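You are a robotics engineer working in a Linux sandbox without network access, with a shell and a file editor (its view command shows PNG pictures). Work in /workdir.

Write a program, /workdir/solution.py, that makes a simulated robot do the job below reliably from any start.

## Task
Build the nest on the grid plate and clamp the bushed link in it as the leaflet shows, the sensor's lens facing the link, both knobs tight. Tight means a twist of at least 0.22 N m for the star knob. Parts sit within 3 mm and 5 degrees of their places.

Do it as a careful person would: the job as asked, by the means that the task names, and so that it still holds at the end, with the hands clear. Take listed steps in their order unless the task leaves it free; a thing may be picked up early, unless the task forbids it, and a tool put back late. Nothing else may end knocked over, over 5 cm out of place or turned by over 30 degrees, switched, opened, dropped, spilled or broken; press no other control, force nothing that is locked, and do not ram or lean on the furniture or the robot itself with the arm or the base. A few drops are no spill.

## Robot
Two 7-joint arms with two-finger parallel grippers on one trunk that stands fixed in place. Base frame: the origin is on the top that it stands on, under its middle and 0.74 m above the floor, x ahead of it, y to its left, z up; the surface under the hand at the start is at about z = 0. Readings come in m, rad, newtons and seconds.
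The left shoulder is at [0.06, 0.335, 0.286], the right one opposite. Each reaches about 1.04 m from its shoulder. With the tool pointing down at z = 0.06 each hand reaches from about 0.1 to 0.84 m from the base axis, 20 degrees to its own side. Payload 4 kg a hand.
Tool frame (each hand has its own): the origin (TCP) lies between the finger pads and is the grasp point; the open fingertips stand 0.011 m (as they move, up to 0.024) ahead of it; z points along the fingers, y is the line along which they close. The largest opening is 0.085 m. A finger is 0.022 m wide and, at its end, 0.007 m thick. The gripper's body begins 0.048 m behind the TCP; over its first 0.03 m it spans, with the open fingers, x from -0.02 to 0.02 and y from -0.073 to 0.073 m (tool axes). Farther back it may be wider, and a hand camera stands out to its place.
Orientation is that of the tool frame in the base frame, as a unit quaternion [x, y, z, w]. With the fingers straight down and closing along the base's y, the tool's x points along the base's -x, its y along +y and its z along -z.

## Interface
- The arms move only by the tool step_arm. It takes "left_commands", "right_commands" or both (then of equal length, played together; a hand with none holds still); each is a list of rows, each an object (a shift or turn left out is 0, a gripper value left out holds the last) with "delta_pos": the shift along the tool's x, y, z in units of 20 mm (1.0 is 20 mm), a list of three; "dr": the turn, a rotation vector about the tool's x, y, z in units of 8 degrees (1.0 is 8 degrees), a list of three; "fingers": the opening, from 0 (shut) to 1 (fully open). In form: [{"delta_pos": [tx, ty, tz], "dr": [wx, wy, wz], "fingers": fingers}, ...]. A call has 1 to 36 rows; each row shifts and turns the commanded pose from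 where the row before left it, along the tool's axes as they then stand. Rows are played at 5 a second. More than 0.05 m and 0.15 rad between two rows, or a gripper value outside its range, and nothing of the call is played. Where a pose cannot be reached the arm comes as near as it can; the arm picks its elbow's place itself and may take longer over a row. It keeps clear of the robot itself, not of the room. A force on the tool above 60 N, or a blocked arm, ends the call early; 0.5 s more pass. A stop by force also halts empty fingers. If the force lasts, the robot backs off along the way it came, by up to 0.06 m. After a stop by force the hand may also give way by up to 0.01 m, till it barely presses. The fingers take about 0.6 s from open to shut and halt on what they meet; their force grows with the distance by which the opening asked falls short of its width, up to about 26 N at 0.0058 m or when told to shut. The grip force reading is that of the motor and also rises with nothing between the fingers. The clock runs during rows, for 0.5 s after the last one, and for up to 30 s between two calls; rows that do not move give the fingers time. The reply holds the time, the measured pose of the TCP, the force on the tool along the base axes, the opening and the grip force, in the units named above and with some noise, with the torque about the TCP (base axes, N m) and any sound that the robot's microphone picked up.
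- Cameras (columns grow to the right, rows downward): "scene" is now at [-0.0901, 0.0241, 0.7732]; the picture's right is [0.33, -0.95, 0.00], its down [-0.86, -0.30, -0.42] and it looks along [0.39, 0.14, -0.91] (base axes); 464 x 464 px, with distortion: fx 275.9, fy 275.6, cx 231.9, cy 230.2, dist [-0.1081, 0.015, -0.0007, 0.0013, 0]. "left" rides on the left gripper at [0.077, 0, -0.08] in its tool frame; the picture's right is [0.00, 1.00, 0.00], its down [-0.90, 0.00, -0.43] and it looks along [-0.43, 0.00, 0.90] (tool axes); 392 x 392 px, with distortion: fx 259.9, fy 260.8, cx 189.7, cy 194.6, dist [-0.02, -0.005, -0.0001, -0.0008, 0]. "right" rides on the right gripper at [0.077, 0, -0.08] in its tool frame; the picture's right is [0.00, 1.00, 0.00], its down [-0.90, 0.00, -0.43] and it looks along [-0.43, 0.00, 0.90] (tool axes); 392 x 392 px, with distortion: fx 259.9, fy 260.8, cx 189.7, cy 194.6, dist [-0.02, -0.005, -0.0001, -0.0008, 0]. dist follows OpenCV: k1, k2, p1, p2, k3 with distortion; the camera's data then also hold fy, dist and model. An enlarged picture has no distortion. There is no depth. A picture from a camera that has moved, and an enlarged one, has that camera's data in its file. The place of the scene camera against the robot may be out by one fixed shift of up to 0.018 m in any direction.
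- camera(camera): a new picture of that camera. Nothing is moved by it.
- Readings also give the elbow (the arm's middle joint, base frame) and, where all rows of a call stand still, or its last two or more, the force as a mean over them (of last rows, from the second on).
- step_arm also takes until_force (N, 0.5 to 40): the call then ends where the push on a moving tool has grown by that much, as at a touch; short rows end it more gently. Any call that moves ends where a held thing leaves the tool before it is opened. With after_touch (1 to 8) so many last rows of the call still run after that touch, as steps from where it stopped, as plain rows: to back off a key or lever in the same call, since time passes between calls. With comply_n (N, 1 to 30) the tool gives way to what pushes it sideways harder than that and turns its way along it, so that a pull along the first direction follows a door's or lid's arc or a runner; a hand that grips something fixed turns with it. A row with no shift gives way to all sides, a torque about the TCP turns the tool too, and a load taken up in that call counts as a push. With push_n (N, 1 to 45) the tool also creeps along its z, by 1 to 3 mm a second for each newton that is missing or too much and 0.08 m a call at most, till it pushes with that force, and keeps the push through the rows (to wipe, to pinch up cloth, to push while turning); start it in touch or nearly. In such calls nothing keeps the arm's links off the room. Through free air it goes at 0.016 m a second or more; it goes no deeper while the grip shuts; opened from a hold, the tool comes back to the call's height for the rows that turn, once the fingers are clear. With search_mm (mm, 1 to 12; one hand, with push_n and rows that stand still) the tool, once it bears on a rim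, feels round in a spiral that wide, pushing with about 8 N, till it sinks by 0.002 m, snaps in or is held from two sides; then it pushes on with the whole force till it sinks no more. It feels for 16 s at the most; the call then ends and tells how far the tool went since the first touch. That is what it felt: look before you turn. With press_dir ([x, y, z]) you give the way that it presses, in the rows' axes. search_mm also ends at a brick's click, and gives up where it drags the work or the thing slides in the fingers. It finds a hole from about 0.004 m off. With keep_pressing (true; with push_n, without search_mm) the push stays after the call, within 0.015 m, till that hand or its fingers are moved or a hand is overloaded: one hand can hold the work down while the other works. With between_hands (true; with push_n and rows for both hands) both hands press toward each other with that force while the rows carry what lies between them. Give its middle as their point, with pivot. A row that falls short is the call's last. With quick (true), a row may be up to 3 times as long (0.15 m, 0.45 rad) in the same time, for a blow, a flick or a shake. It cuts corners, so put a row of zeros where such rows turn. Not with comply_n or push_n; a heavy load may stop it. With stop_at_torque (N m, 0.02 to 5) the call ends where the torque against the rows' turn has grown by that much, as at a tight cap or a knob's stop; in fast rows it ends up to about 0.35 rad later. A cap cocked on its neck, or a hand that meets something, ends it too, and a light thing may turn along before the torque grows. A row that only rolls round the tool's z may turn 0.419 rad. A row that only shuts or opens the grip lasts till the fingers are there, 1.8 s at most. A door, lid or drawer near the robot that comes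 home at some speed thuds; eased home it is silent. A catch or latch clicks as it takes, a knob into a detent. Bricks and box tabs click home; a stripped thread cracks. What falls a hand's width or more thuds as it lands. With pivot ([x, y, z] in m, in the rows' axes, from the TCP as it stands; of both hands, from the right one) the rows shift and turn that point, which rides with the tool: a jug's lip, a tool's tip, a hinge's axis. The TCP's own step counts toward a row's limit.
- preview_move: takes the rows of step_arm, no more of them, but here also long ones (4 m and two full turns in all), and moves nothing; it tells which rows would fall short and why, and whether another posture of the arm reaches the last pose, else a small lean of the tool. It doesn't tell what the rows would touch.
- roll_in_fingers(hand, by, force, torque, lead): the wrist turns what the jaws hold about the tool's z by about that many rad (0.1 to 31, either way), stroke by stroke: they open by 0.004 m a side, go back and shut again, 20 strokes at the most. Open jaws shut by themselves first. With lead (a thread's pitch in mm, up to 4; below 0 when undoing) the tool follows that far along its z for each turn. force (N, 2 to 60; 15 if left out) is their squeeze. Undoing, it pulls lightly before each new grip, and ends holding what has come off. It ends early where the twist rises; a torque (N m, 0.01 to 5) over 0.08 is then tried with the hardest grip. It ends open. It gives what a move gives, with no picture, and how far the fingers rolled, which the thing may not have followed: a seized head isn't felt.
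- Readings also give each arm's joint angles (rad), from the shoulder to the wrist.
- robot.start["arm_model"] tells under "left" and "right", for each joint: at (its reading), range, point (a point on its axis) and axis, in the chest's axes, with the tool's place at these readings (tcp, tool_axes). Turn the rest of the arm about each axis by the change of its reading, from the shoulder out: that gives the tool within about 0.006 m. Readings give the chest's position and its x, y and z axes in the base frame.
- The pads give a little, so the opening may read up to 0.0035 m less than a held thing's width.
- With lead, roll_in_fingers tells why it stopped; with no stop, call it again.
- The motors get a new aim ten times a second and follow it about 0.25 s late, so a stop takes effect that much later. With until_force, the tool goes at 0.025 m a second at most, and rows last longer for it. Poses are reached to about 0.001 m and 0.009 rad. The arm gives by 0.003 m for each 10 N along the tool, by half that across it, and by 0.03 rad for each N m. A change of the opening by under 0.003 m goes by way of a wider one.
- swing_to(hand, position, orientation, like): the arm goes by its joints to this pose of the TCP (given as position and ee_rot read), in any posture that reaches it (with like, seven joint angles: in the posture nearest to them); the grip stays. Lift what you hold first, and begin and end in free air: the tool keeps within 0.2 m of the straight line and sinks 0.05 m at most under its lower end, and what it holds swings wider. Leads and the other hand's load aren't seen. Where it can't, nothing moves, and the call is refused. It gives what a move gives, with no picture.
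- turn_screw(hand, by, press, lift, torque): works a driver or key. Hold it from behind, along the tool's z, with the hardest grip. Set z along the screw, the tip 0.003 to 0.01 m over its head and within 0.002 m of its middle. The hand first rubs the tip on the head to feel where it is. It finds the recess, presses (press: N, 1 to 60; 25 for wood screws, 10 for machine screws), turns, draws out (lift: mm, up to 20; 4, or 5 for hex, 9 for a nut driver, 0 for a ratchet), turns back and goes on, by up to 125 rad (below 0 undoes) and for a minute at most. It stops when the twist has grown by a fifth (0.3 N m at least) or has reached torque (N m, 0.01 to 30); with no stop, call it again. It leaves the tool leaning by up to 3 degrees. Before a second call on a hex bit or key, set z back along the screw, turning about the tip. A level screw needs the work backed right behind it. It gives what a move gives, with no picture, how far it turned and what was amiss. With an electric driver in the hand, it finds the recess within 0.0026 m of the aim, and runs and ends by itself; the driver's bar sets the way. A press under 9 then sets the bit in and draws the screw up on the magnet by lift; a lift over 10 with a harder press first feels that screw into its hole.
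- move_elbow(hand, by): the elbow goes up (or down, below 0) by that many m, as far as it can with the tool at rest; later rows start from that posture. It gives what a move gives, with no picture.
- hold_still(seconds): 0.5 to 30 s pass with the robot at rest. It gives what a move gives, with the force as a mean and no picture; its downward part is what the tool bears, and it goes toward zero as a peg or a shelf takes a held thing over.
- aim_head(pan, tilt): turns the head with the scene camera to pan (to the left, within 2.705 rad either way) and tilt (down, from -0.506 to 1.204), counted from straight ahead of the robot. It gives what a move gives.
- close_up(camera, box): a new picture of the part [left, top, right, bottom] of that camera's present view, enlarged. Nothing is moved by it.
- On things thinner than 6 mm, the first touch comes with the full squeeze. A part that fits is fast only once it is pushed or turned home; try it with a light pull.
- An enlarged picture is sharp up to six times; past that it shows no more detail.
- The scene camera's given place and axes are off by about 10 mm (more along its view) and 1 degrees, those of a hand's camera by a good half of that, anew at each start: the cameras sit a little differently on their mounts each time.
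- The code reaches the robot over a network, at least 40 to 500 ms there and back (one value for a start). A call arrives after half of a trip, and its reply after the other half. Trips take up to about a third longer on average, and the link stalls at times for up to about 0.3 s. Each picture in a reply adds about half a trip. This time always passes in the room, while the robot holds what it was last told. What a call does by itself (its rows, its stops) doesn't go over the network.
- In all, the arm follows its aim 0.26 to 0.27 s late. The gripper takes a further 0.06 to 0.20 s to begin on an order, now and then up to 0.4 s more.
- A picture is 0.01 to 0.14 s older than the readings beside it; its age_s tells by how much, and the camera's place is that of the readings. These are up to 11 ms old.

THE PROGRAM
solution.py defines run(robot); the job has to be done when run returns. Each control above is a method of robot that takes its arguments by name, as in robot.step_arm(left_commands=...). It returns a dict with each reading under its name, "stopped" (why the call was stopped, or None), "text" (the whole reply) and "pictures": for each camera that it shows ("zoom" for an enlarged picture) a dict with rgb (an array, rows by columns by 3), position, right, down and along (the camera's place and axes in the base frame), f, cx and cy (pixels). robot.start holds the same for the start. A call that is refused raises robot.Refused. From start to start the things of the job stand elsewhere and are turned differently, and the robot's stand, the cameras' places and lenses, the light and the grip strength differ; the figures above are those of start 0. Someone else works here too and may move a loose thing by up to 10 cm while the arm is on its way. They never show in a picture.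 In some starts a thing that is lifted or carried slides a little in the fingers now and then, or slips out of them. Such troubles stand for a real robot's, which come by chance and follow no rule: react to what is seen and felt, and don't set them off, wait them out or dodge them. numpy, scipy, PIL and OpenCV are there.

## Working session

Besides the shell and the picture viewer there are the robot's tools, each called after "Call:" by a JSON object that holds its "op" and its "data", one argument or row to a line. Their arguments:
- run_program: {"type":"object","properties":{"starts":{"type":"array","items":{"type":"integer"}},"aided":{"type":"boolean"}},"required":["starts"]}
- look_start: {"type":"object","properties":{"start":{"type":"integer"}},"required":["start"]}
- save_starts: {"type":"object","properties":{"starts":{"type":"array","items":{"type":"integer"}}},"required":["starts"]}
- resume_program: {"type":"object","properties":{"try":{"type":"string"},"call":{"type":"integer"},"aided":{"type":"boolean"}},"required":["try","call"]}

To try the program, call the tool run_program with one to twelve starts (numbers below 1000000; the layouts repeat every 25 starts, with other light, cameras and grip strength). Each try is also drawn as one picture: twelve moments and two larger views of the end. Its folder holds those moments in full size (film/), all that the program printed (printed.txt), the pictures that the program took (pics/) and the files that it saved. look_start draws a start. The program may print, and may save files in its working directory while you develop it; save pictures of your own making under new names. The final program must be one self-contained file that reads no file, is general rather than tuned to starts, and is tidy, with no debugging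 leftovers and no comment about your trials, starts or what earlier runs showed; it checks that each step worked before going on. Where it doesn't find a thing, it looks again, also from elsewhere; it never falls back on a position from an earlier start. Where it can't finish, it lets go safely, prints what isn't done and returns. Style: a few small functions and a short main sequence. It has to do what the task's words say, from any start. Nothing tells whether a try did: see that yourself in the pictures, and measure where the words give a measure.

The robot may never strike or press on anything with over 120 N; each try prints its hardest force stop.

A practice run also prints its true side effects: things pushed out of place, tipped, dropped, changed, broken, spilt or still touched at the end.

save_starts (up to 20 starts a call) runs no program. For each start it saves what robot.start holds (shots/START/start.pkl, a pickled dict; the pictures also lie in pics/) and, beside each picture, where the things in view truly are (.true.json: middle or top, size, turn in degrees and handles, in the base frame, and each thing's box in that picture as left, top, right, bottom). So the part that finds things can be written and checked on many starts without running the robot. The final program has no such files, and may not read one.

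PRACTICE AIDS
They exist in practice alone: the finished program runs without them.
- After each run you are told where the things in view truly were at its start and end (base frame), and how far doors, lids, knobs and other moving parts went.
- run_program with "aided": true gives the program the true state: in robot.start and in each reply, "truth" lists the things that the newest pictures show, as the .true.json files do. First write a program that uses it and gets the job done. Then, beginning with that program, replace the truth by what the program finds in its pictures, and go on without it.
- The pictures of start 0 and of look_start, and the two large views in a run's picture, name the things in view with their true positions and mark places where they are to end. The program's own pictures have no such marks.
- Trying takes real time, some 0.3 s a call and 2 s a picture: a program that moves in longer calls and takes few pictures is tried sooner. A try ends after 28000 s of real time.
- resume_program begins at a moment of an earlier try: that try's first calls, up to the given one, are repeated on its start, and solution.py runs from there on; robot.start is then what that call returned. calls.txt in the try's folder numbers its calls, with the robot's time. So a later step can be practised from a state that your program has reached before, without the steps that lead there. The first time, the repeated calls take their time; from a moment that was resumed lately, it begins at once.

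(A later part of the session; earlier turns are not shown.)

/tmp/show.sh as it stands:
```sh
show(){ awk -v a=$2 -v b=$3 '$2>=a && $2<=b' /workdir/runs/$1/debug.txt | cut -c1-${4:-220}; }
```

View /workdir/runs/021_start46/film.png

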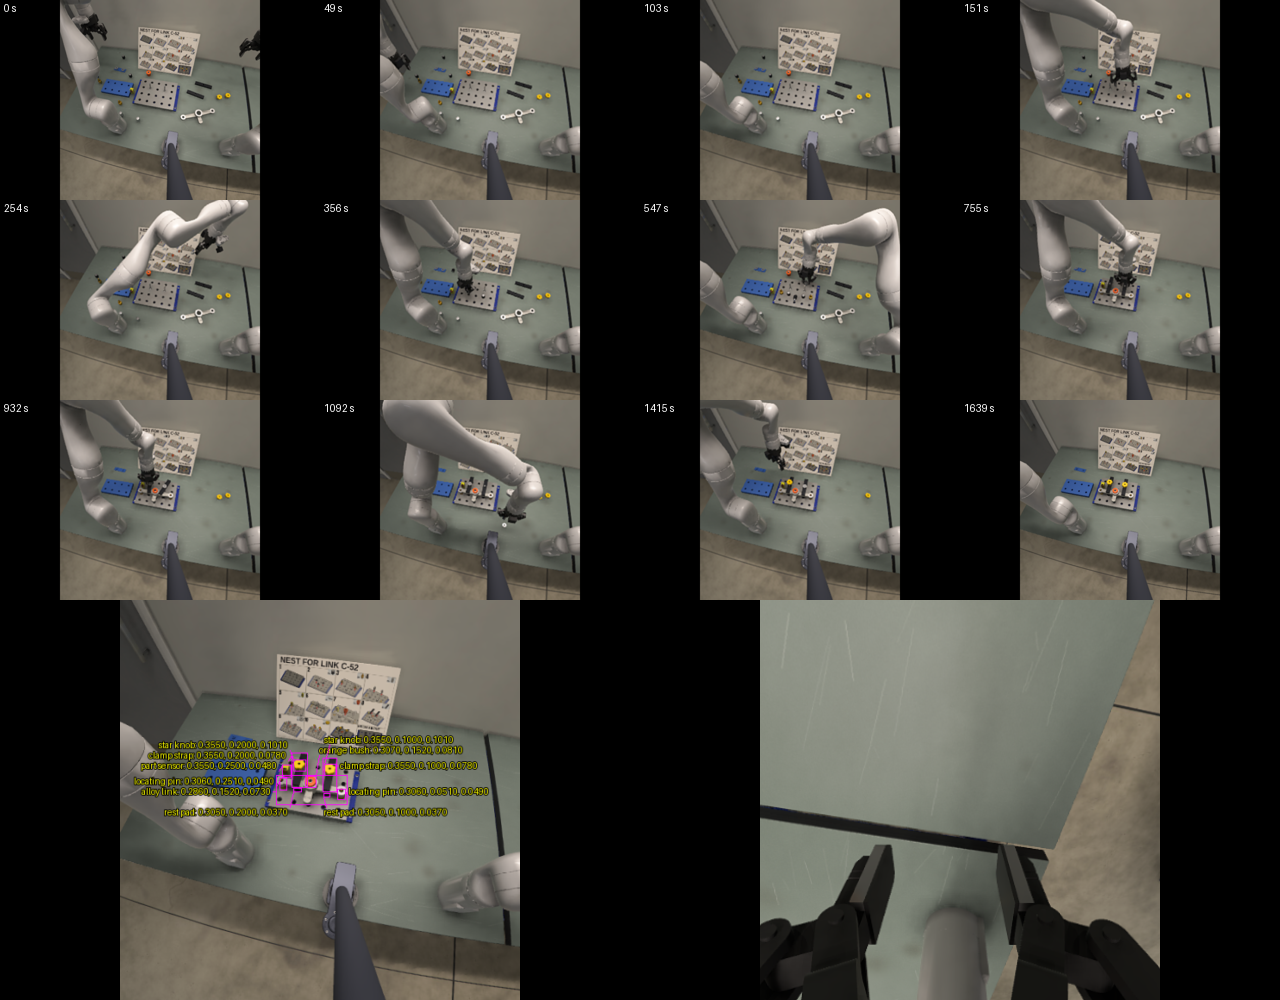

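```bash
cd /workdir && grep -v "inhand\|swing_to\|travel\|see_grip\|bring" runs/021_start46/debug.txt | cut -c1-190 | head -230
```

```text
  650   757   0 ['washer', 'washer', 'knob', 'knob']
  651   757   0 > take  plan strap[355.2 200.   78.1] l0 h-90 left cost 2.5 hold 0.1 slant 10 w24 open 34
  654   761   0 > sight  left strap[355.2 200.   78.1] l0 h-90
  655   761   1 study left [] []
  656   761   2     refit 0.83 strap[355.  199.9  78.3] l0 h-90 d [-0.2 -0.1  0.3] dh 0.3
  658   763   2       #5 step_arm {} [358.5 201.  128.4] F [0.0, -0.1, 0.0] open 33.8 None
  659   765   2       #6 step_arm {'until_force': 5} [358.3 199.6  98.5] F [-0.5, -0.4, 0.1] open 33.8 None
  662   766   2       #7 step_arm {} [358.6 199.5  98.6] F [0.4, 0.1, -0.5] open 23.9 None
  671   771   2 > take  plan strap[355.3 100.   78.1] l0 h-90 left cost 3.7 hold 0.1 slant 10 w24 open 34
  673   774   2 > sight  left strap[355.3 100.   78.1] l0 h-90
  675   774   3 study left [] []
  676   774   4     refit 0.87 strap[355.9  99.1  78.5] l0 h-90 d [ 0.6 -0.9  0.4] dh 0.4
  677   776   4       #14 step_arm {} [360.5 100.5 129.1] F [0.4, -0.4, 0.1] open 33.7 None
  679   778   4       #15 step_arm {'until_force': 5} [359.8  99.5  99.6] F [0.5, 0.4, -0.4] open 33.7 None
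  680   779   4       #16 step_arm {} [359.8  99.3  99.6] F [-0.3, 0.3, 0.5] open 24.1 None
  690   784   4 > take  plan sensor[355.2 250.   47.9] l0 h-90 left cost 3.8 hold 2.4 slant 0 w22 open 32
  692   786   4       #20 step_arm {} [358.5 100.9 149. ] F [0.5, -0.2, -0.3] open 32.2 None
  696   790   4 > sight  left sensor[355.2 250.   47.9] l0 h-90
  697   790   5 study left [] []
  698   790   6     refit 0.81 sensor[355.9 250.   48.6] l0 h-89 d [ 0.7 -0.   0.8] dh 0.5
  699   792   6       #26 step_arm {} [354.8 250.2 117.7] F [0.5, 1.0, -0.4] open 32.2 None
  701   794   6       #27 step_arm {'until_force': 5} [356.4 250.5  87.1] F [-1.1, -0.2, -0.1] open 32.2 None
  702   795   6       #28 step_arm {} [356.4 250.5  87.2] F [0.1, -0.1, 0.3] open 22.0 None
  710   802   6 > next_plan  washer  0
  710   802   6 < next_plan plan washer[496.3 464.3  11. ] l0 h0 left cost 0.9 hold 0.0 slant 0 w26 open 36
  710   802   6 > take  plan washer[496.3 464.3  11. ] l0 h0 left cost 0.9 hold 0.0 slant 0 w26 open 36
  711   803   6       #32 step_arm {} [355.1 250.2 136.2] F [-0.5, 0.1, -0.8] open 36.2 None
  714   807   6 > sight  left washer[496.3 464.3  11. ] l0 h0
  715   807   7 study left [] []
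  716   807   8     refit 0.94 washer[495.9 464.2  11. ] l0 h0 d [-0.2  0.   0. ] dh 0.0
  718   809   8       #37 step_arm {} [495.3 465.3  63.4] F [0.0, 0.0, 0.4] open 36.2 None
  719   811   8       #38 step_arm {'until_force': 5} [496.1 464.3  33.9] F [0.2, 0.2, 0.2] open 36.2 None
  721   812   8       #39 step_arm {} [496.2 464.4  34. ] F [0.2, 0.1, 0.1] open 25.6 None
  731   819  10 > press_home left 
  733   821  10       #45 step_arm {} [355.  201.4 129.7] F [-0.1, 0.1, -0.6] open 25.6 None
  738   824  10       #46 step_arm {'until_force': 6} [355.6 199.3 109.9] F [0.6, 1.0, 0.0] open 25.6 None
  738   824  10 < press_home True
  738   824  10 > settle  left 
  742   827  11 > misfit  washer[355.3 199.3  86.9] l0 h-90  []
  742   827  11     refit 0.92 washer[354.7 199.4  86.6] l0 h-90 d [-0.5 -0.6 -0.5] dh -0.0
  742   827  11 NOTE A washer is in its place.
  742   827  11 > next_plan  washer  0
  742   827  11 < next_plan plan washer[502.3 523.8  11. ] l0 h0 left cost 0.9 hold 0.0 slant 0 w26 open 36
  742   827  11 > take  plan washer[502.3 523.8  11. ] l0 h0 left cost 0.9 hold 0.0 slant 0 w26 open 36
  746   832  11 > sight  left washer[502.3 523.8  11. ] l0 h0
  747   832  12 study left [] []
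  748   832  13     refit 0.95 washer[502.  523.8  11. ] l0 h0 d [-0.3 -0.   0. ] dh 0.0
  749   834  13       #54 step_arm {} [501.9 524.6  63.7] F [-0.5, 0.0, -0.3] open 35.9 None
  750   836  13       #55 step_arm {'until_force': 5} [502.2 523.8  34. ] F [0.2, 0.4, 0.0] open 35.4 None
  751   837  13       #56 step_arm {} [502.2 523.8  34.1] F [0.6, 0.3, -0.3] open 25.2 None
  762   845  15 > press_home left 
  764   847  15       #63 step_arm {} [355.7 101.2 129. ] F [0.1, -0.3, -0.2] open 25.2 None
  769   850  15       #64 step_arm {'until_force': 6} [354.8 100.4 110. ] F [0.1, -0.6, 2.8] open 25.2 None
  769   850  15 < press_home True
  769   850  15 > settle  left 
  774   854  16 > misfit  washer[354.7 100.4  86.9] l0 h-90  []
  774   854  16     refit 0.92 washer[354.7 100.7  86.6] l0 h-90 d [-0.6  0.7 -0.5] dh 0.0
  774   854  16 NOTE A washer is in its place.
  778   857  17 > misfit  sensor[355.2 250.   47.9] l0 h-90  []
  778   857  17     refit 0.19 sensor[354.7 250.5  47.6] l2 h-88 d [-0.4  0.5 -0.3] dh 2.3
  779   857  17     refit 0.81 sensor[355.1 249.5  48.9] l0 h-55 d [-0.  -0.5  1. ] dh -1.0
  779   857  17 < misfit sits askew
  788   866  19 > misfit  sensor[355.1 249.5  48.9] l0 h-55  [, ]
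  788   866  19     refit 0.22 sensor[354.8 250.2  48.6] l1 h-90 d [-0.3  0.2  0.7] dh -0.1
  790   866  19     refit 0.76 sensor[354.8 249.5  48.2] l0 h-55 d [-0.3 -0.5  0.3] dh -1.3
  790   866  19 < misfit sits askew
  790   866  19 NOTE Another go at the knob: the sensor sits askew
  790   866  19 > next_plan  sensor  0
  792   866  19 < next_plan plan sensor[354.8 249.5  48.2] l0 h-55 left cost 4.6 hold 1.5 slant 30 w22 open 32
  792   866  19 > take  plan sensor[354.8 249.5  48.2] l0 h-55 left cost 4.6 hold 1.5 slant 30 w22 open 32
  796   871  19       #75 step_arm {} [335.2 229.9 160.8] F [-0.5, -0.5, 0.3] open 31.5 None
  802   879  19 > sight  left sensor[354.8 249.5  48.2] l0 h-55
  804   879  20 study left [] []
  805   879  21     refit 0.77 sensor[354.6 249.6  48.1] l0 h-54 d [-0.2  0.1 -0. ] dh 1.0
  807   880  21       #80 step_arm {} [361.3 254.8 111.8] F [-0.1, 0.2, 0.2] open 31.5 None
  809   883  21       #81 step_arm {'until_force': 5} [361.7 254.8  81.2] F [-0.7, -0.3, 0.5] open 31.5 None
  810   884  21       #82 step_arm {} [361.8 254.8  81.3] F [0.7, 0.0, 0.1] open 22.0 None
  821   889  23 > press_home left 
  822   891  23       #88 step_arm {} [363.2 250.7 100.2] F [0.4, 0.4, -0.8] open 22.0 None
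  825   894  23       #89 step_arm {'until_force': 6} [364.  250.5  81.6] F [0.0, 0.3, -0.4] open 22.0 stopped in row 12 (left hand): the force on the tool changed by as much as was asked; t
  825   894  23 < press_home True
  825   894  23 > settle  left 
  830   898  24 > misfit  sensor[355.1 250.4  48.5] l0 h-90  []
  830   898  24     refit 0.77 sensor[355.4 250.4  48.1] l0 h-90 d [0.3 0.4 0.2] dh 0.1
  830   898  24 NOTE A sensor is in its place.
  834   901  25 > misfit  sensor[355.2 250.   47.9] l0 h-90  []
  834   901  25     refit 0.78 sensor[355.4 250.4  48.5] l0 h-89 d [0.2 0.4 0.6] dh 0.9
  836   903  26 > misfit  strap[355.2 200.   78.1] l0 h-90  []
  836   903  26     refit 0.29 strap[354.9 199.1  78.3] l0 h-89 d [-0.3 -0.9  0.2] dh 0.5
  837   903  26     refit 0.93 strap[355.7 200.7  79.1] l0 h-82 d [0.5 0.7 1. ] dh 0.2
  837   903  26 < misfit sits askew
  845   912  28 > misfit  strap[355.7 200.7  79.1] l0 h-82  [, ]
  847   912  28 < misfit sits askew
  847   912  28 NOTE Another go at the knob: the strap sits askew
  847   912  28 > next_plan  strap  0
  849   912  28 < next_plan plan washer[355.2 200.   87.1] l0 h-90 left cost 16.4 hold 1.2 slant 0 w26 open 36
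  849   912  28 > take  plan washer[355.2 200.   87.1] l0 h-90 left cost 16.4 hold 1.2 slant 0 w26 open 36
  853   918  28       #102 step_arm {} [312.7 187.7 215.1] F [0.4, 0.6, -0.5] open 35.7 None
  858   926  28 > sight  left washer[355.2 200.   87.1] l0 h-90
  859   926  29 study left [] []
  860   926  30     refit 0.96 washer[355.  199.4  86.7] l0 h-90 d [-0.2 -0.6 -0.4] dh -0.0
  861   928  30       #106 step_arm {} [354.5 199.7 139.5] F [-0.2, 0.9, -0.3] open 35.7 None
  863   930  30       #107 step_arm {'until_force': 5} [354.8 199.8 109.9] F [-0.3, -0.3, 0.1] open 35.7 None
  865   932  30       #108 step_arm {} [355.  199.8 110.2] F [-0.5, -0.1, 0.2] open 24.0 None
  875   938  31 > set_down  left 
  878   940  31       #113 step_arm {'until_force': 3} [ 425.6 -115.6   25.9] F [-0.3, -0.2, 1.3] open 24.0 stopped in row 8 (left hand): the force on the tool changed by as much as was aske
  879   942  31       #114 step_arm {} [ 425.  -115.9   25.9] F [0.2, 0.8, 0.0] open 36.1 None
  881   944  31       #115 step_arm {} [ 425.8 -114.6   76.9] F [-0.5, -0.3, 0.0] open 36.1 None
  881   944  31 > next_plan  strap  1
  881   944  31 < next_plan plan strap[354.9 200.5  78.2] l1 h-82 left cost 0.7 hold 0.0 slant 1 w24 open 34
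  881   944  31 > take  plan strap[354.9 200.5  78.2] l1 h-82 left cost 0.7 hold 0.0 slant 1 w24 open 34
  881   945  31       #116 step_arm {} [ 425.7 -114.5   76.6] F [-0.4, -0.5, -0.7] open 34.1 None
  884   949  31 > sight  left strap[354.9 200.5  78.2] l1 h-82
  886   949  33     refit 0.91 strap[355.  201.1  78.4] l0 h-82 d [0.1 0.6 0.2] dh 0.0
  886   949  33 study left [] []
  887   949  34     refit 0.91 strap[355.  201.   78.5] l0 h-82 d [0.1 0.5 0.2] dh 0.0
  888   951  34       #122 step_arm {} [354.6 201.5 129.9] F [0.1, 0.9, -0.3] open 34.1 None
  890   954  34       #123 step_arm {'until_force': 5} [355.7 200.6  99.4] F [-0.2, -0.1, 0.3] open 34.1 None
  891   955  34       #124 step_arm {} [355.8 200.6  99.4] F [0.0, -0.5, 0.0] open 24.2 None
  897   958  36 > press_home left 
  899   960  36       #129 step_arm {} [355.4 199.6 131. ] F [0.1, -0.4, -2.7] open 24.2 None
  904   964  36       #130 step_arm {'until_force': 6} [355.5 199.8  99.3] F [-0.4, 0.0, 3.2] open 24.2 None
  904   964  36 < press_home True
  904   964  36 > settle  left 
  908   968  37 > misfit  strap[354.8 199.8  78.3] l0 h-90  []
  908   968  37     refit 0.89 strap[355.1 200.1  78.4] l0 h-90 d [-0.1  0.1  0.3] dh -0.2
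  908   968  37 NOTE A strap is in its place.
  908   968  37 > next_plan  washer  0
  909   968  37 < next_plan plan washer[ 425.5 -115.6    3. ] l0 h-150 left cost 3.4 hold 1.2 slant 0 w26 open 36
  909   968  37 > take  plan washer[ 425.5 -115.6    3. ] l0 h-150 left cost 3.4 hold 1.2 slant 0 w26 open 36
  910   970  37       #134 step_arm {} [356.3 200.6 147.2] F [0.0, -0.2, 0.7] open 41.6 None
  913   974  37 > sight  left washer[ 425.5 -115.6    3. ] l0 h-150
  914   974  38 study left [] []
  915   974  39     refit 0.93 washer[ 424.9 -115.4    3. ] l0 h-150 d [-0.6  0.2  0. ] dh 0.0
  916   976  39       #139 step_arm {} [ 424.9 -115.6   56. ] F [0.2, 0.3, -0.1] open 36.1 None
  917   978  39       #140 step_arm {'until_force': 5} [ 423.6 -115.2   26.9] F [0.4, 0.3, 0.9] open 36.1 None
  918   979  39       #141 step_arm {} [ 423.6 -115.3   27. ] F [-0.6, 1.0, 0.0] open 25.7 None
  926   986  41 > press_home left 
  928   987  41       #147 step_arm {} [354.5 200.1 131.1] F [-0.2, -0.1, 0.2] open 25.7 None
  930   990  41       #148 step_arm {'until_force': 6} [353.7 200.7 116.6] F [-0.2, -0.3, -0.4] open 25.7 stopped in row 10 (left hand): the force on the tool changed by as much as was asked
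  961  1001  41       #149 step_arm {'push_n': 9, 'search_mm': 3} [352.  199.  107.5] F [0.3, 1.1, 0.5] open 24.0 stopped in row 3 (left hand): it sank and bears again, or is held from two s
  965  1003  41       #150 step_arm {'until_force': 9} [353.  199.7 107.5] F [-2.6, -0.2, 0.7] open 24.0 None
  965  1003  41 < press_home True
  965  1003  41 > settle  left 
  969  1006  42 > misfit  washer[353.7 199.8  83.5] l0 h-90  []
  969  1006  42     refit 0.91 washer[355.4 199.9  86.6] l0 h-90 d [ 0.2 -0.1 -0.5] dh 0.0
  969  1006  42 NOTE A washer is in its place.
  972  1009  43 > misfit  sensor[355.2 250.   47.9] l0 h-90  []
  972  1009  43     refit 0.78 sensor[355.5 250.7  49.4] l0 h-90 d [0.4 0.7 1.5] dh 0.4
  974  1010  44 > misfit  strap[355.2 200.   78.1] l0 h-90  []
  974  1010  44     refit 0.90 strap[355.4 199.9  78.6] l1 h-90 d [ 0.2 -0.1  0.5] dh -0.1
  977  1012  45 > misfit  strap[355.3 100.   78.1] l0 h-90  []
  977  1012  45     refit 0.20 strap[355.  101.2  78.1] l0 h-91 d [-0.3  1.2  0. ] dh -1.4
  978  1012  45     refit 0.92 strap[354.9  99.1  78.5] l1 h-108 d [-0.4 -0.9  0.4] dh -0.2
  978  1012  45 < misfit sits askew
  986  1022  47 > misfit  strap[354.9  99.1  78.5] l1 h-108  [, ]
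  986  1022  47     refit 0.16 strap[354.9 100.5  77.9] l0 h-92 d [-0.3  0.5 -0.2] dh -1.8
  988  1022  47     refit 0.85 strap[354.4  99.4  78.2] l1 h-108 d [-0.9 -0.6  0.1] dh -0.2
  988  1022  47 < misfit sits askew
  988  1022  47 NOTE Another go at the knob: the strap sits askew
  988  1022  47 > next_plan  strap  0
  992  1022  47 < next_plan plan washer[355.3 100.   87.1] l0 h-90 left cost 16.3 hold 1.2 slant 0 w26 open 36
  992  1022  47 > take  plan washer[355.3 100.   87.1] l0 h-90 left cost 16.3 hold 1.2 slant 0 w26 open 36
  995  1029  47       #165 step_arm {} [309.7  97.3 214.1] F [-0.1, 0.5, 0.3] open 36.3 None
  999  1036  47 > sight  left washer[355.3 100.   87.1] l0 h-90
 1001  1036  48 study left [] []
 1002  1036  49     refit 0.93 washer[354.8 100.7  86.8] l0 h-90 d [-0.5  0.7 -0.3] dh 0.0
 1004  1038  49       #169 step_arm {} [356.1 100.7 139.9] F [-0.1, -0.5, 0.2] open 36.3 None
 1006  1041  49       #170 step_arm {'until_force': 5} [355.2 100.1 110.1] F [-0.4, -0.6, 0.3] open 36.3 None
 1008  1042  49       #171 step_arm {} [355.2 100.1 110.3] F [0.4, 0.2, -0.5] open 25.6 None
 1016  1048  50 > set_down  left 
 1018  1050  50       #176 step_arm {'until_force': 3} [150.8 -65.9  26. ] F [-0.3, 0.5, 0.4] open 25.6 stopped in row 9 (left hand): the force on the tool changed by as much as was asked; t
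 1018  1051  50       #177 step_arm {} [150.8 -66.   26. ] F [-0.4, -0.6, 0.8] open 36.4 None
 1020  1054  50       #178 step_arm {} [151.7 -65.5  75.9] F [0.3, 0.2, 0.3] open 36.8 None
 1020  1054  50 > next_plan  strap  1
 1020  1054  50 < next_plan plan strap[354.4  99.4  78.2] l1 h-108 left cost 0.4 hold 0.0 slant 1 w24 open 34
 1020  1054  50 > take  plan strap[354.4  99.4  78.2] l1 h-108 left cost 0.4 hold 0.0 slant 1 w24 open 34
 1021  1055  50       #179 step_arm {} [151.6 -65.4  75.6] F [-0.4, -0.1, -0.2] open 34.3 None
 1024  1059  50 > sight  left strap[354.4  99.4  78.2] l1 h-108
 1025  1059  51 study left [] []
 1026  1059  52     refit 0.89 strap[354.8 100.   78.4] l1 h-108 d [0.4 0.5 0.2] dh 0.0
 1027  1061  52       #184 step_arm {} [354.2  99.5 128.8] F [-0.4, 0.6, 0.4] open 33.7 None
 1029  1063  52       #185 step_arm {'until_force': 5} [354.1  99.1  98.9] F [-0.2, 0.7, -0.1] open 33.7 None
 1031  1064  52       #186 step_arm {} [354.3  99.2  99.1] F [-0.9, 0.9, 0.0] open 24.1 None
 1038  1068  54 > press_home left 
 1039  1070  54       #191 step_arm {} [355.4  99.6 130.8] F [-0.1, -0.2, -2.2] open 24.1 None
 1042  1073  54       #192 step_arm {'until_force': 6} [354.8 100.  116.6] F [0.0, -0.2, -3.3] open 24.1 stopped in row 10 (left hand): the force on the tool changed by as much as was asked;
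 1060  1082  54       #193 step_arm {'push_n': 9, 'search_mm': 3} [355.5 101.2  98.7] F [0.9, -0.7, -1.0] open 24.1 stopped in row 3 (left hand): it sank and bears again, or is held from two
 1061  1083  54       #194 step_arm {'until_force': 9} [355.1  99.7  98.9] F [-0.2, 1.0, -2.0] open 24.1 None
 1061  1083  54 < press_home True
 1061  1083  54 > settle  left 
 1065  1086  55 > misfit  strap[355.3  99.7  78.2] l0 h-90  []
 1065  1086  55     refit 0.92 strap[354.8  99.9  78.4] l0 h-90 d [-0.5 -0.2  0.3] dh 0.2
 1065  1086  55 NOTE A strap is in its place.
 1065  1086  55 > next_plan  washer  0
 1066  1086  55 < next_plan plan washer[150.7 -65.4   3. ] l0 h-165 left cost 3.4 hold 1.2 slant 0 w26 open 36
 1066  1086  55 > take  plan washer[150.7 -65.4   3. ] l0 h-165 left cost 3.4 hold 1.2 slant 0 w26 open 36
 1067  1089  55       #198 step_arm {} [354.6  99.9 148.2] F [0.2, 0.2, 0.5] open 41.7 None
 1071  1093  55 > sight  left washer[150.7 -65.4   3. ] l0 h-165
 1072  1093  56 study left [] []
 1073  1093  57     refit 0.95 washer[150.8 -65.4   3. ] l0 h-165 d [0.1 0.1 0. ] dh 0.0
 1074  1095  57       #203 step_arm {} [151.1 -66.2  56.4] F [-0.6, 0.9, 0.5] open 35.8 None
 1076  1097  57       #204 step_arm {'until_force': 5} [150.9 -65.9  26.1] F [0.5, 0.6, -0.8] open 35.8 None
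 1077  1098  57       #205 step_arm {} [150.9 -65.9  26.3] F [-0.5, 0.0, -0.9] open 25.7 None
 1085  1105  59 > press_home left 
 1087  1107  59       #211 step_arm {} [354.7 100.  130.3] F [-0.2, 1.2, 0.2] open 25.7 None
 1089  1109  59       #212 step_arm {'until_force': 6} [355.7  99.5 115.9] F [-0.7, 0.0, 0.7] open 25.7 stopped in row 10 (left hand): the force on the tool changed by as much as was asked; 
 1109  1119  59       #213 step_arm {'push_n': 9, 'search_mm': 3} [355.8 100.3 107.2] F [0.5, 0.5, 0.2] open 24.1 stopped in row 3 (left hand): it sank and bears again, or is held from two s
 1112  1120  59       #214 step_arm {'until_force': 9} [355.5 100.3 107.2] F [-0.3, -1.0, -0.3] open 24.1 None
 1112  1120  59 < press_home True
 1112  1120  59 > settle  left 
 1116  1124  60 > misfit  washer[355.4 100.2  83.9] l0 h-165  []
 1116  1124  60     refit 0.92 washer[355.3 100.3  86.3] l0 h-165 d [-0.   0.2 -0.8] dh 0.0
 1116  1124  60 NOTE A washer is in its place.
 1119  1127  61 > misfit  sensor[355.2 250.   47.9] l0 h-90  []
 1119  1127  61     refit 0.79 sensor[355.  250.8  47.4] l0 h-88 d [-0.2  0.8 -0.5] dh 1.8
 1121  1128  62 > misfit  strap[355.2 200.   78.1] l0 h-90  []
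 1121  1128  62     refit 0.92 strap[355.5 199.8  79.7] l2 h-90 d [ 0.3 -0.2  1.7] dh -0.1
 1124  1130  63 > misfit  strap[355.3 100.   78.1] l0 h-90  []
 1124  1130  63     refit 0.92 strap[355.9  99.8  78.5] l1 h-90 d [ 0.6 -0.3  0.4] dh 0.3
 1124  1130  63 > next_plan  knob  0
 1134  1130  63 < next_plan plan knob[ 391.  -280.5   11. ] l0 h65 left cost 0.8 hold 0.0 slant 0 w35 open 45
 1134  1130  63 > take  plan knob[ 391.  -280.5   11. ] l0 h65 left cost 0.8 hold 0.0 slant 0 w35 open 45
 1141  1142  63       #225 step_arm {} [349.8  99.7 185.2] F [-0.2, 0.5, 0.1] open 45.2 None
 1146  1148  63 > sight  left knob[ 391.  -280.5   11. ] l0 h65
 1148  1148  65     refit 0.87 knob[ 415.7 -342.2   11. ] l0 h30 d [-0.1 -0.3  0. ] dh -0.2
 1149  1148  65 study left [] []
 1150  1148  66     refit 0.74 knob[ 390.5 -280.6   11. ] l0 h65 d [-0.  -0.2  0. ] dh -0.1
 1152  1151  66       #232 step_arm {} [ 390.7 -280.5   62.1] F [-0.4, -0.3, -1.3] open 45.2 None
 1153  1153  66       #233 step_arm {'until_force': 5} [ 390.5 -280.7   32.5] F [0.6, -0.7, 0.8] open 45.2 None
```

```bash
cd /workdir && ls runs/021_start46/film runs/020_start46/film; python3 -c "
import cv2,glob,numpy as np
ims=[]
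for r,idx in (('021_start46',(5,6)),('020_start46',(6,7))):
    fs=sorted(glob.glob(f'runs/{r}/film/*.png'))
    for i in idx:
        im=cv2.imread(fs[i]); print(fs[i],im.shape); h=im.shape[0]; c=im[int(h*.33):int(h*.63),int(h*.33):int(h*.63)]; ims.append(cv2.resize(c,(450,450),interpolation=cv2.INTER_CUBIC))
cv2.imwrite('v/a.png',np.vstack([np.hstack(ims[:2]),np.hstack(ims[2:])]))
"; . /tmp/show.sh; show 020_start46 255 400 180 | grep -v "inhand\|swing_to\|travel\|see_grip\|bring" | head -80
```

```text
runs/020_start46/film:
00_0s.png
01_46s.png
02_86s.png
03_125s.png
04_188s.png
05_271s.png
06_378s.png
07_523s.png
08_722s.png
09_844s.png
10_1057s.png
11_1301s.png

runs/021_start46/film:
00_0s.png
01_49s.png
02_103s.png
03_151s.png
04_254s.png
05_356s.png
06_547s.png
07_755s.png
08_932s.png
09_1092s.png
10_1415s.png
11_1639s.png
runs/021_start46/film/05_356s.png (400, 640, 3)
runs/021_start46/film/06_547s.png (400, 640, 3)
runs/020_start46/film/06_378s.png (400, 640, 3)
runs/020_start46/film/07_523s.png (400, 640, 3)
  354   266  65 study left [] ['post']
  354   266  65 > suspects  left []
  357   266  66 < suspects [0.34 post[336.4 569.4  26.8] l36 h-162]
  365   274  68 study left [post[132.  337.4  27. ] l0 h0] []
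  365   274  68 > suspects  left []
  365   274  68 < suspects []
  365   274  68 > inspect  post[435.8 282.2  50.8] l50 h-139
  365   274  68   inspected []
  365   274  68 > inspect  post[431.3 255.3  49.1] l42 h116
  365   274  68   inspected []
  365   274  68 > inspect  post[699.3 -66.7  25.9] l39 h22
  365   274  68   inspected []
  365   274  68 > inspect  post[405.8 136.5  56.4] l36 h16
  365   274  68   inspected []
  365   274  68 > next_plan  pad  0
  366   274  68 < next_plan plan pad[441.1 378.9  19. ] l0 h0 left cost 0.9 hold 0.0 slant 0 w24 open 34
  366   274  68 > take  plan pad[441.1 378.9  19. ] l0 h0 left cost 0.9 hold 0.0 slant 0 w24 open 34
  367   277  68       #118 step_arm {} [205.2 306.1 234.4] F [-0.6, 1.0, -0.5] open 33.7 None
  369   280  68 > sight  left pad[441.1 378.9  19. ] l0 h0
  370   280  70     refit 0.02 pad[441.7 379.1  19. ] l0 h0 d [0.6 0.1 0. ] dh 0.0
  370   280  70 NOTE The pad is no longer where it was.
  372   280  71     refit 0.16 pad[518.9 382.6  19. ] l0 h0 d [0.3 0.3 0. ] dh 0.0
  372   280  71 study left [] ['pad']
  372   280  71 NOTE Another go at the pad: the pad is not where it was
  372   280  71 > search 
  378   284  73 study left [] ['pad']
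  378   284  73 > suspects  left []
  383   284  75 < suspects [0.77 pad[506.6 380.1  12.6] l86 h-0, 0.33 pad[547.1 347.   18.5] l40 h-125]
  383   284  75 > inspect  pad[506.6 380.1  12.6] l86 h-0
  394   297  77   inspected [pad[506.7 380.   11.9] l89 h1]
  394   297  77 > next_plan  pad  1
  394   297  77 < next_plan plan pad[617.5 501.2  19. ] l0 h0 left cost 0.9 hold 0.0 slant 0 w24 open 34
  394   297  77 > take  plan pad[617.5 501.2  19. ] l0 h0 left cost 0.9 hold 0.0 slant 0 w24 open 34
  397   303  77       #133 step_arm {} [494.9 354.  126.2] F [0.5, -0.3, 0.6] open 33.9 None
  400   307  77 > sight  left pad[617.5 501.2  19. ] l0 h0
  401   307  78 study left [] []
  402   307  79     refit 0.90 pad[617.7 500.9  19. ] l0 h0 d [ 0.2 -0.3  0. ] dh 0.0
  403   309  79       #138 step_arm {} [617.4 500.3  72.6] F [-0.6, -0.2, 0.0] open 33.9 None
  404   311  79       #139 step_arm {'until_force': 5} [618.2 500.3  41.4] F [-0.4, -0.6, -0.5] open 33.9 None
  405   313  79       #140 step_arm {} [618.3 500.4  41.7] F [-0.2, 0.1, -0.2] open 24.2 None
  406   315  79       #141 step_arm {} [616.9 500.7  92.5] F [0.5, -0.3, -0.1] open 24.2 None
  418   326  81 > press_home left 
  419   328  81       #148 step_arm {} [306.1  99.3  78.6] F [-0.9, -0.2, -1.1] open 24.2 None
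  421   330  81       #149 step_arm {'until_force': 6} [306.   99.2  59.5] F [-0.3, 0.9, 2.7] open 24.2 None
  421   330  81 < press_home True
  421   330  81 > settle  left 
  424   334  82 > misfit  pad[305.4  99.5  36.8] l0 h45  []
  424   334  82     refit 0.92 pad[305.7  99.6  37.2] l0 h45 d [ 0.4 -0.4  0.1] dh 0.0
  424   334  82 NOTE A pad is in its place.
  424   334  82 > next_plan  pad  0
  427   334  82 < next_plan plan pad[390.  643.7  19. ] l0 h0 left cost 2.0 hold 0.0 slant 0 w24 open 34
  427   334  82 > take  plan pad[390.  643.7  19. ] l0 h0 left cost 2.0 hold 0.0 slant 0 w24 open 34
  432   343  82 > sight  left pad[390.  643.7  19. ] l0 h0
  433   343  83 study left [] []
  434   343  84     refit 0.94 pad[389.5 643.3  19. ] l0 h0 d [-0.6 -0.4  0. ] dh 0.0
  435   345  84       #159 step_arm {} [389.9 643.   72.1] F [0.5, -0.2, 0.2] open 34.2 None
  436   347  84       #160 step_arm {'until_force': 5} [389.7 644.   42.4] F [0.5, 0.1, -0.7] open 34.2 None
  437   348  84       #161 step_arm {} [389.8 644.   42.5] F [-0.3, -0.3, 0.3] open 23.9 None
  439   350  84       #162 step_arm {} [389.4 643.6  92.6] F [-0.1, 0.7, -1.1] open 23.9 None
  448   358  86 > press_home left 
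  449   360  86       #169 step_arm {} [305.5 200.   79.2] F [-0.5, 0.1, -1.3] open 23.9 None
  451   363  86       #170 step_arm {'until_force': 6} [305.7 199.7  60.5] F [-0.6, 0.3, 0.7] open 23.9 None
  451   363  86 < press_home True
  451   363  86 > settle  left 
  454   367  87 > misfit  pad[305.2 200.1  37. ] l0 h-45  []
  454   367  87     refit 0.91 pad[305.7 199.9  37. ] l0 h-45 d [ 0.5 -0.  -0.1] dh 0.0
  454   367  87 NOTE A pad is in its place.
  454   367  87 > next_plan  pad  0
  464   367  87 < next_plan plan pad[506.7 380.   11.9] l89 h1 right cost 15.1 hold 2.8 slant 49 w24 open 34
  464   367  87 > take  plan pad[506.7 380.   11.9] l89 h1 right cost 15.1 hold 2.8 slant 49 w24 open 34
  472   383  87       #176 step_arm {} [ 113.7 -627.7  223. ] F [0.8, 0.3, -0.1] open 34.2 None
  481   399  87 > sight  right pad[506.7 380.   11.9] l89 h1
  483   399  88 study right [] []
  484   399  89     refit 0.69 pad[506.7 380.3  12.2] l89 h1 d [-0.   0.3  0.2] dh -0.0
```

View /workdir/v/a.png

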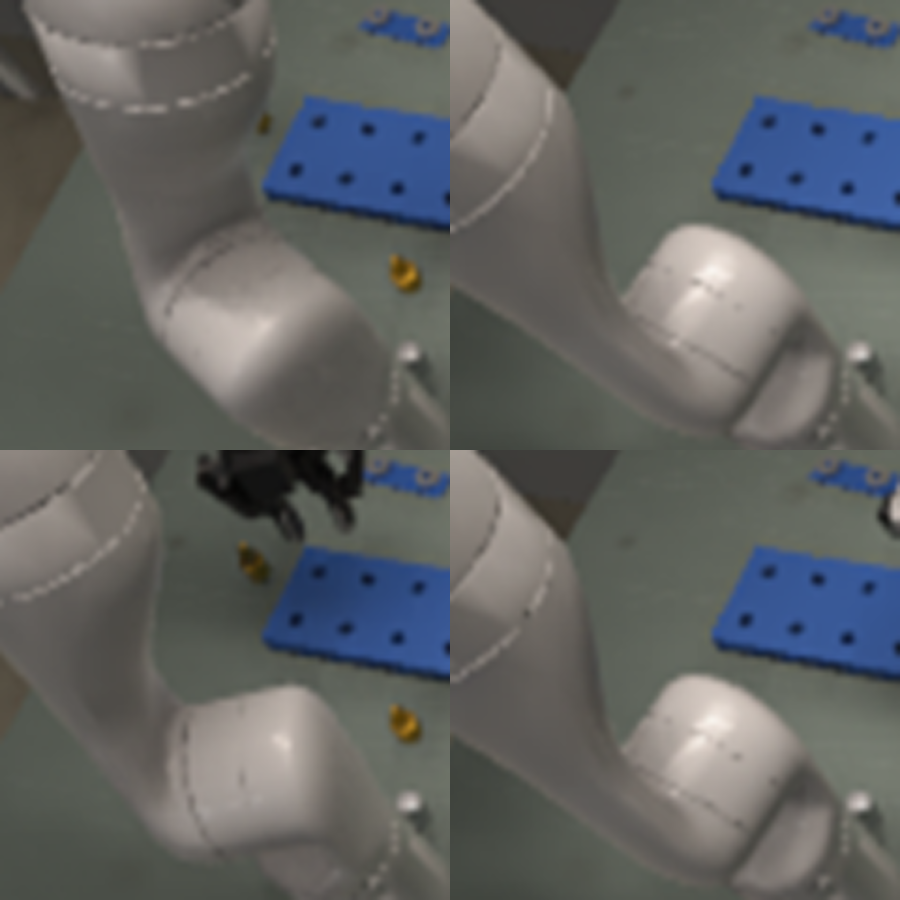

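```bash
cd /workdir && python3 -c "
import cv2,glob,numpy as np
ims=[]
for r,idx in (('021_start46',(5,6)),('020_start46',(6,7))):
    fs=sorted(glob.glob(f'runs/{r}/film/*.png'))
    for i in idx:
        im=cv2.imread(fs[i]); c=im[130:280,250:400]; ims.append(cv2.resize(c,(450,450),interpolation=cv2.INTER_CUBIC))
cv2.imwrite('v/a.png',np.vstack([np.hstack(ims[:2]),np.hstack(ims[2:])]))
"
```

```text
(no output)
```

View /workdir/v/a.png

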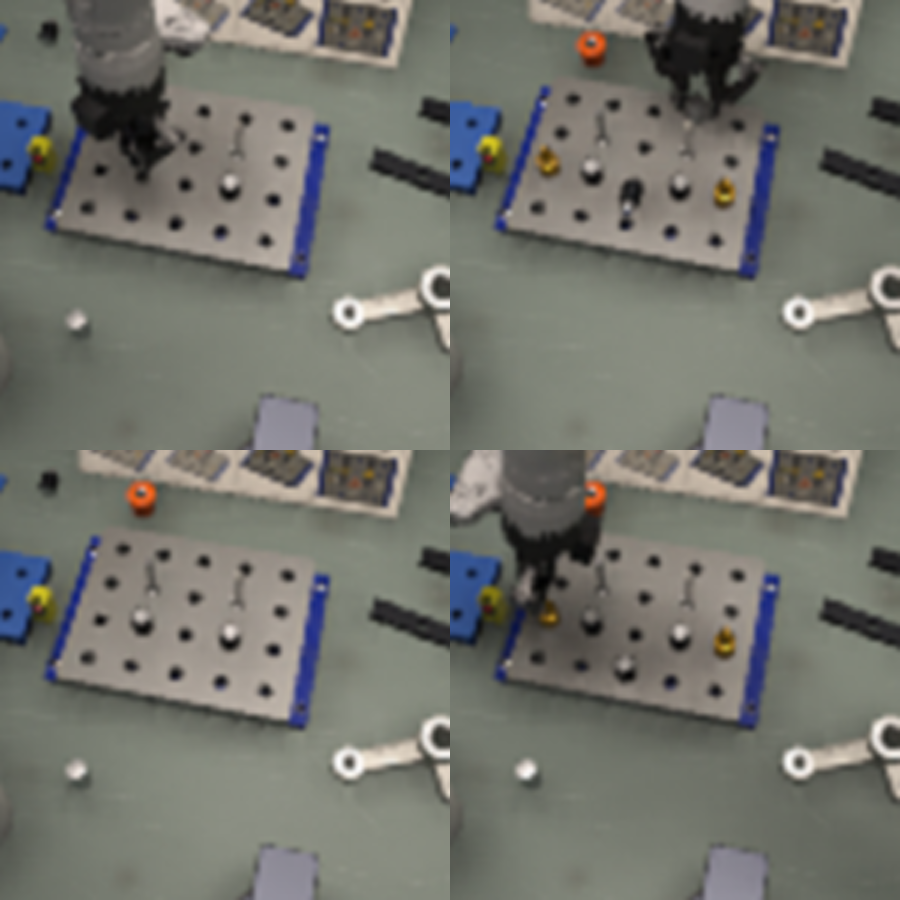

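```bash
cd /workdir && . /tmp/show.sh; show 021_start46 1160 1640 200 | grep -v "inhand\|swing_to\|travel\|see_grip\|bring" | head -70
```

```text
 1168  1164  68 > press_home left 
 1170  1166  68       #241 step_arm {} [356.3 198.4 136. ] F [0.0, 1.0, -0.6] open 36.0 None
 1172  1167  68       #242 step_arm {'until_force': 6} [355.6 200.2 130. ] F [0.7, 0.4, 0.5] open 35.7 stopped in row 5 (left hand): the force on the tool changed by as much as was asked; the commande
 1172  1167  68 < press_home True
 1172  1167  68 > settle  left 
 1232  1236  69 > misfit  knob[ 390.5 -280.6   11. ] l0 h65  []
 1232  1236  69     refit 0.84 knob[355.4 199.5 104.6] l2 h122 d [ 0.2 -0.6  3.5] dh -28.1
 1232  1236  69 < misfit sits askew
 1248  1254  71 > misfit  knob[355.4 199.5 104.6] l2 h122  [, ]
 1249  1254  71     refit 0.83 knob[355.5 200.2 105.1] l0 h121 d [0.3 0.2 4. ] dh -28.7
 1249  1254  71 < misfit sits askew
 1249  1254  71 NOTE Another go at the knob: the knob sits askew
 1251  1257  72 > misfit  sensor[355.2 250.   47.9] l0 h-90  []
 1251  1257  72     refit 0.75 sensor[354.2 249.7  45.5] l0 h-90 d [-0.9 -0.3 -2.4] dh 0.2
 1251  1257  72 < misfit sits askew
 1261  1266  74 > misfit  sensor[354.2 249.7  45.5] l0 h-90  [, ]
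 1261  1266  74     refit 0.62 sensor[355.  250.5  47.8] l1 h-90 d [-0.2  0.5 -0.1] dh 0.3
 1265  1268  75 > misfit  strap[355.3 100.   78.1] l0 h-90  []
 1265  1268  75     refit 0.90 strap[354.9  99.6  78.8] l1 h-90 d [-0.4 -0.5  0.7] dh 0.2
 1265  1268  75 > next_plan  knob  1
 1265  1268  75 < next_plan plan knob[355.5 200.2 105.1] l0 h121 left cost 0.2 hold 0.0 slant 0 w35 open 45
 1265  1268  75 > take  plan knob[355.5 200.2 105.1] l0 h121 left cost 0.2 hold 0.0 slant 0 w35 open 45
 1266  1270  75       #262 step_arm {} [359.2 103.3 185.5] F [0.4, -0.2, -0.4] open 44.8 None
 1267  1271  75 > sight  left knob[355.5 200.2 105.1] l0 h121
 1269  1271  76 study left [] []
 1270  1271  77     refit 0.77 knob[354.9 200.2 105.7] l0 h121 d [-0.6  0.   0.6] dh -0.6
 1271  1273  77       #266 step_arm {} [355.4 200.  157. ] F [0.6, 0.6, -0.2] open 44.8 None
 1273  1276  77       #267 step_arm {'until_force': 5} [355.2 199.4 127.8] F [-0.5, 0.5, -0.5] open 44.8 None
 1274  1277  77       #268 step_arm {} [354.8 199.8 128. ] F [-1.0, 2.9, 0.3] open 36.0 None
 1274  1277  77 > settle  left 
 1274  1277  77 > tighten left 
 1337  1342  77       #269 roll_in_fingers {'by': 20, 'force': 20, 'torque': 0.35, 'lead': 1.25} [355.  199.7 124.6] F [0.2, 1.0, -0.1] open 54.0 None
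 1392  1392  77       #270 roll_in_fingers {'by': 20, 'force': 20, 'torque': 0.35, 'lead': 1.25} [355.  200.  124.2] F [0.4, -0.8, 0.2] open 54.0 the twist at the wrist rose to the torque asked for
 1393  1393  77       #271 step_arm {} [355.  200.  124.1] F [0.5, 0.5, 0.0] open 54.0 None
 1394  1395  77       #272 step_arm {} [355.5 199.5 174.2] F [-0.5, -0.2, 0.4] open 54.0 None
 1394  1395  77 < tighten True
 1395  1395  78 > misfit  knob[355.2 200.  101.9] l0 h0  []
 1395  1395  78     refit 0.69 knob[354.4 199.3 102.9] l1 h-22 d [-0.8 -0.7  1.8] dh -22.1
 1395  1395  78 NOTE A knob is in its place.
 1401  1402  79 > misfit  sensor[355.2 250.   47.9] l0 h-90  []
 1401  1402  79     refit 0.67 sensor[354.8 250.6  45.9] l1 h-92 d [-0.4  0.6 -1.9] dh -2.4
 1404  1404  80 > misfit  strap[355.3 100.   78.1] l0 h-90  []
 1404  1404  80     refit 0.83 strap[355.8  99.6  79. ] l1 h-89 d [ 0.5 -0.4  0.9] dh 0.5
 1404  1404  80 > next_plan  knob  0
 1412  1404  80 < next_plan plan knob[ 415.7 -342.2   11. ] l0 h30 right cost 13.2 hold 0.0 slant 0 w35 open 45
 1412  1404  80 > take  plan knob[ 415.7 -342.2   11. ] l0 h30 right cost 13.2 hold 0.0 slant 0 w35 open 45
 1423  1422  80       #284 step_arm {} [ 114.  -628.1  222.9] F [0.2, -0.2, 0.4] open 45.4 None
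 1428  1429  80 > sight  right knob[ 415.7 -342.2   11. ] l0 h30
 1429  1429  81 study right [] []
 1430  1429  82     refit 0.81 knob[ 415.1 -341.7   11. ] l0 h30 d [-0.6  0.5 -0. ] dh -0.4
 1431  1431  82       #290 step_arm {} [ 415.8 -342.    62.8] F [0.7, -0.5, 0.1] open 45.4 None
 1433  1433  82       #291 step_arm {'until_force': 5} [ 415.1 -342.1   32.5] F [0.5, -1.3, -0.8] open 45.4 None
 1434  1435  82       #292 step_arm {} [ 415.2 -342.    32.5] F [0.2, -0.4, 0.2] open 34.7 None
 1445  1443  84 > press_home right 
 1446  1445  84       #299 step_arm {} [355.6  98.9 137.1] F [0.1, -0.2, -0.4] open 34.7 None
 1448  1446  84       #300 step_arm {'until_force': 6} [355.7  99.7 130.9] F [0.1, -0.6, -0.9] open 33.2 stopped in row 5 (right hand): the force on the tool changed by as much as was asked; the comma
 1448  1446  84 < press_home True
 1448  1446  84 > settle  right 
 1448  1446  84 > tighten right 
 1509  1513  84       #301 roll_in_fingers {'by': 20, 'force': 20, 'torque': 0.35, 'lead': 1.25} [355. 100. 128.] F [-0.9, 0.9, 0.2] open 50.7 None
 1562  1573  84       #302 roll_in_fingers {'by': 20, 'force': 20, 'torque': 0.35, 'lead': 1.25} [355.3 100.5 125.6] F [0.1, 0.8, 0.2] open 50.7 None
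 1618  1627  84       #303 roll_in_fingers {'by': 20, 'force': 20, 'torque': 0.35, 'lead': 1.25} [355.4 100.1 125.3] F [-0.6, -0.9, -0.5] open 50.7 the twist at the wrist rose to the torque asked for
 1619  1627  84       #304 step_arm {} [355.4 100.2 125.2] F [0.1, -0.7, 0.3] open 50.7 None
 1621  1630  84       #305 step_arm {} [355.3  99.7 175.4] F [0.6, -0.2, 0.2] open 50.7 None
 1621  1630  84 < tighten True
 1622  1630  85 > misfit  knob[355.3 100.  103.8] l0 h120  []
 1622  1630  85     refit 0.72 knob[356.3  99.3 103.1] l1 h119 d [ 1.  -0.7  2. ] dh -1.1
 1622  1630  85 NOTE A knob is in its place.
```

```bash
cd /workdir; ls; cat mk.sh; wc -l src/*.py; ./mk.sh x6; wc -l solution.py; cat /tmp/show.sh
```

```text
__pycache__
cal0.py
dev
lay.py
mk.sh
mont.py
pics
runs
shots
showlog.py
solution.py
src
start0
v
#!/bin/bash
cd /workdir
if [ -z "$1" ]; then cat src/[0-9]*.py > solution.py; else cat src/[0-9]*.py dev/rec.py dev/$1.py > solution.py; fi
python3 -m py_compile solution.py; date
    85 src/00_head.py
   102 src/10_shapes.py
   140 src/15_parts.py
    21 src/16_seats.py
   224 src/20_view.py
   393 src/30_arm.py
    62 src/40_cell.py
    59 src/50_room.py
   133 src/55_calib.py
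   199 src/60_find.py
   154 src/65_search.py
   221 src/70_plan.py
   276 src/80_steps.py
    15 src/90_main.py
  2084 total
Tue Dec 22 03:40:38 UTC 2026
2173 solution.py
show(){ awk -v a=$2 -v b=$3 '$2>=a && $2<=b' /workdir/runs/$1/debug.txt | cut -c1-${4:-220}; }
```

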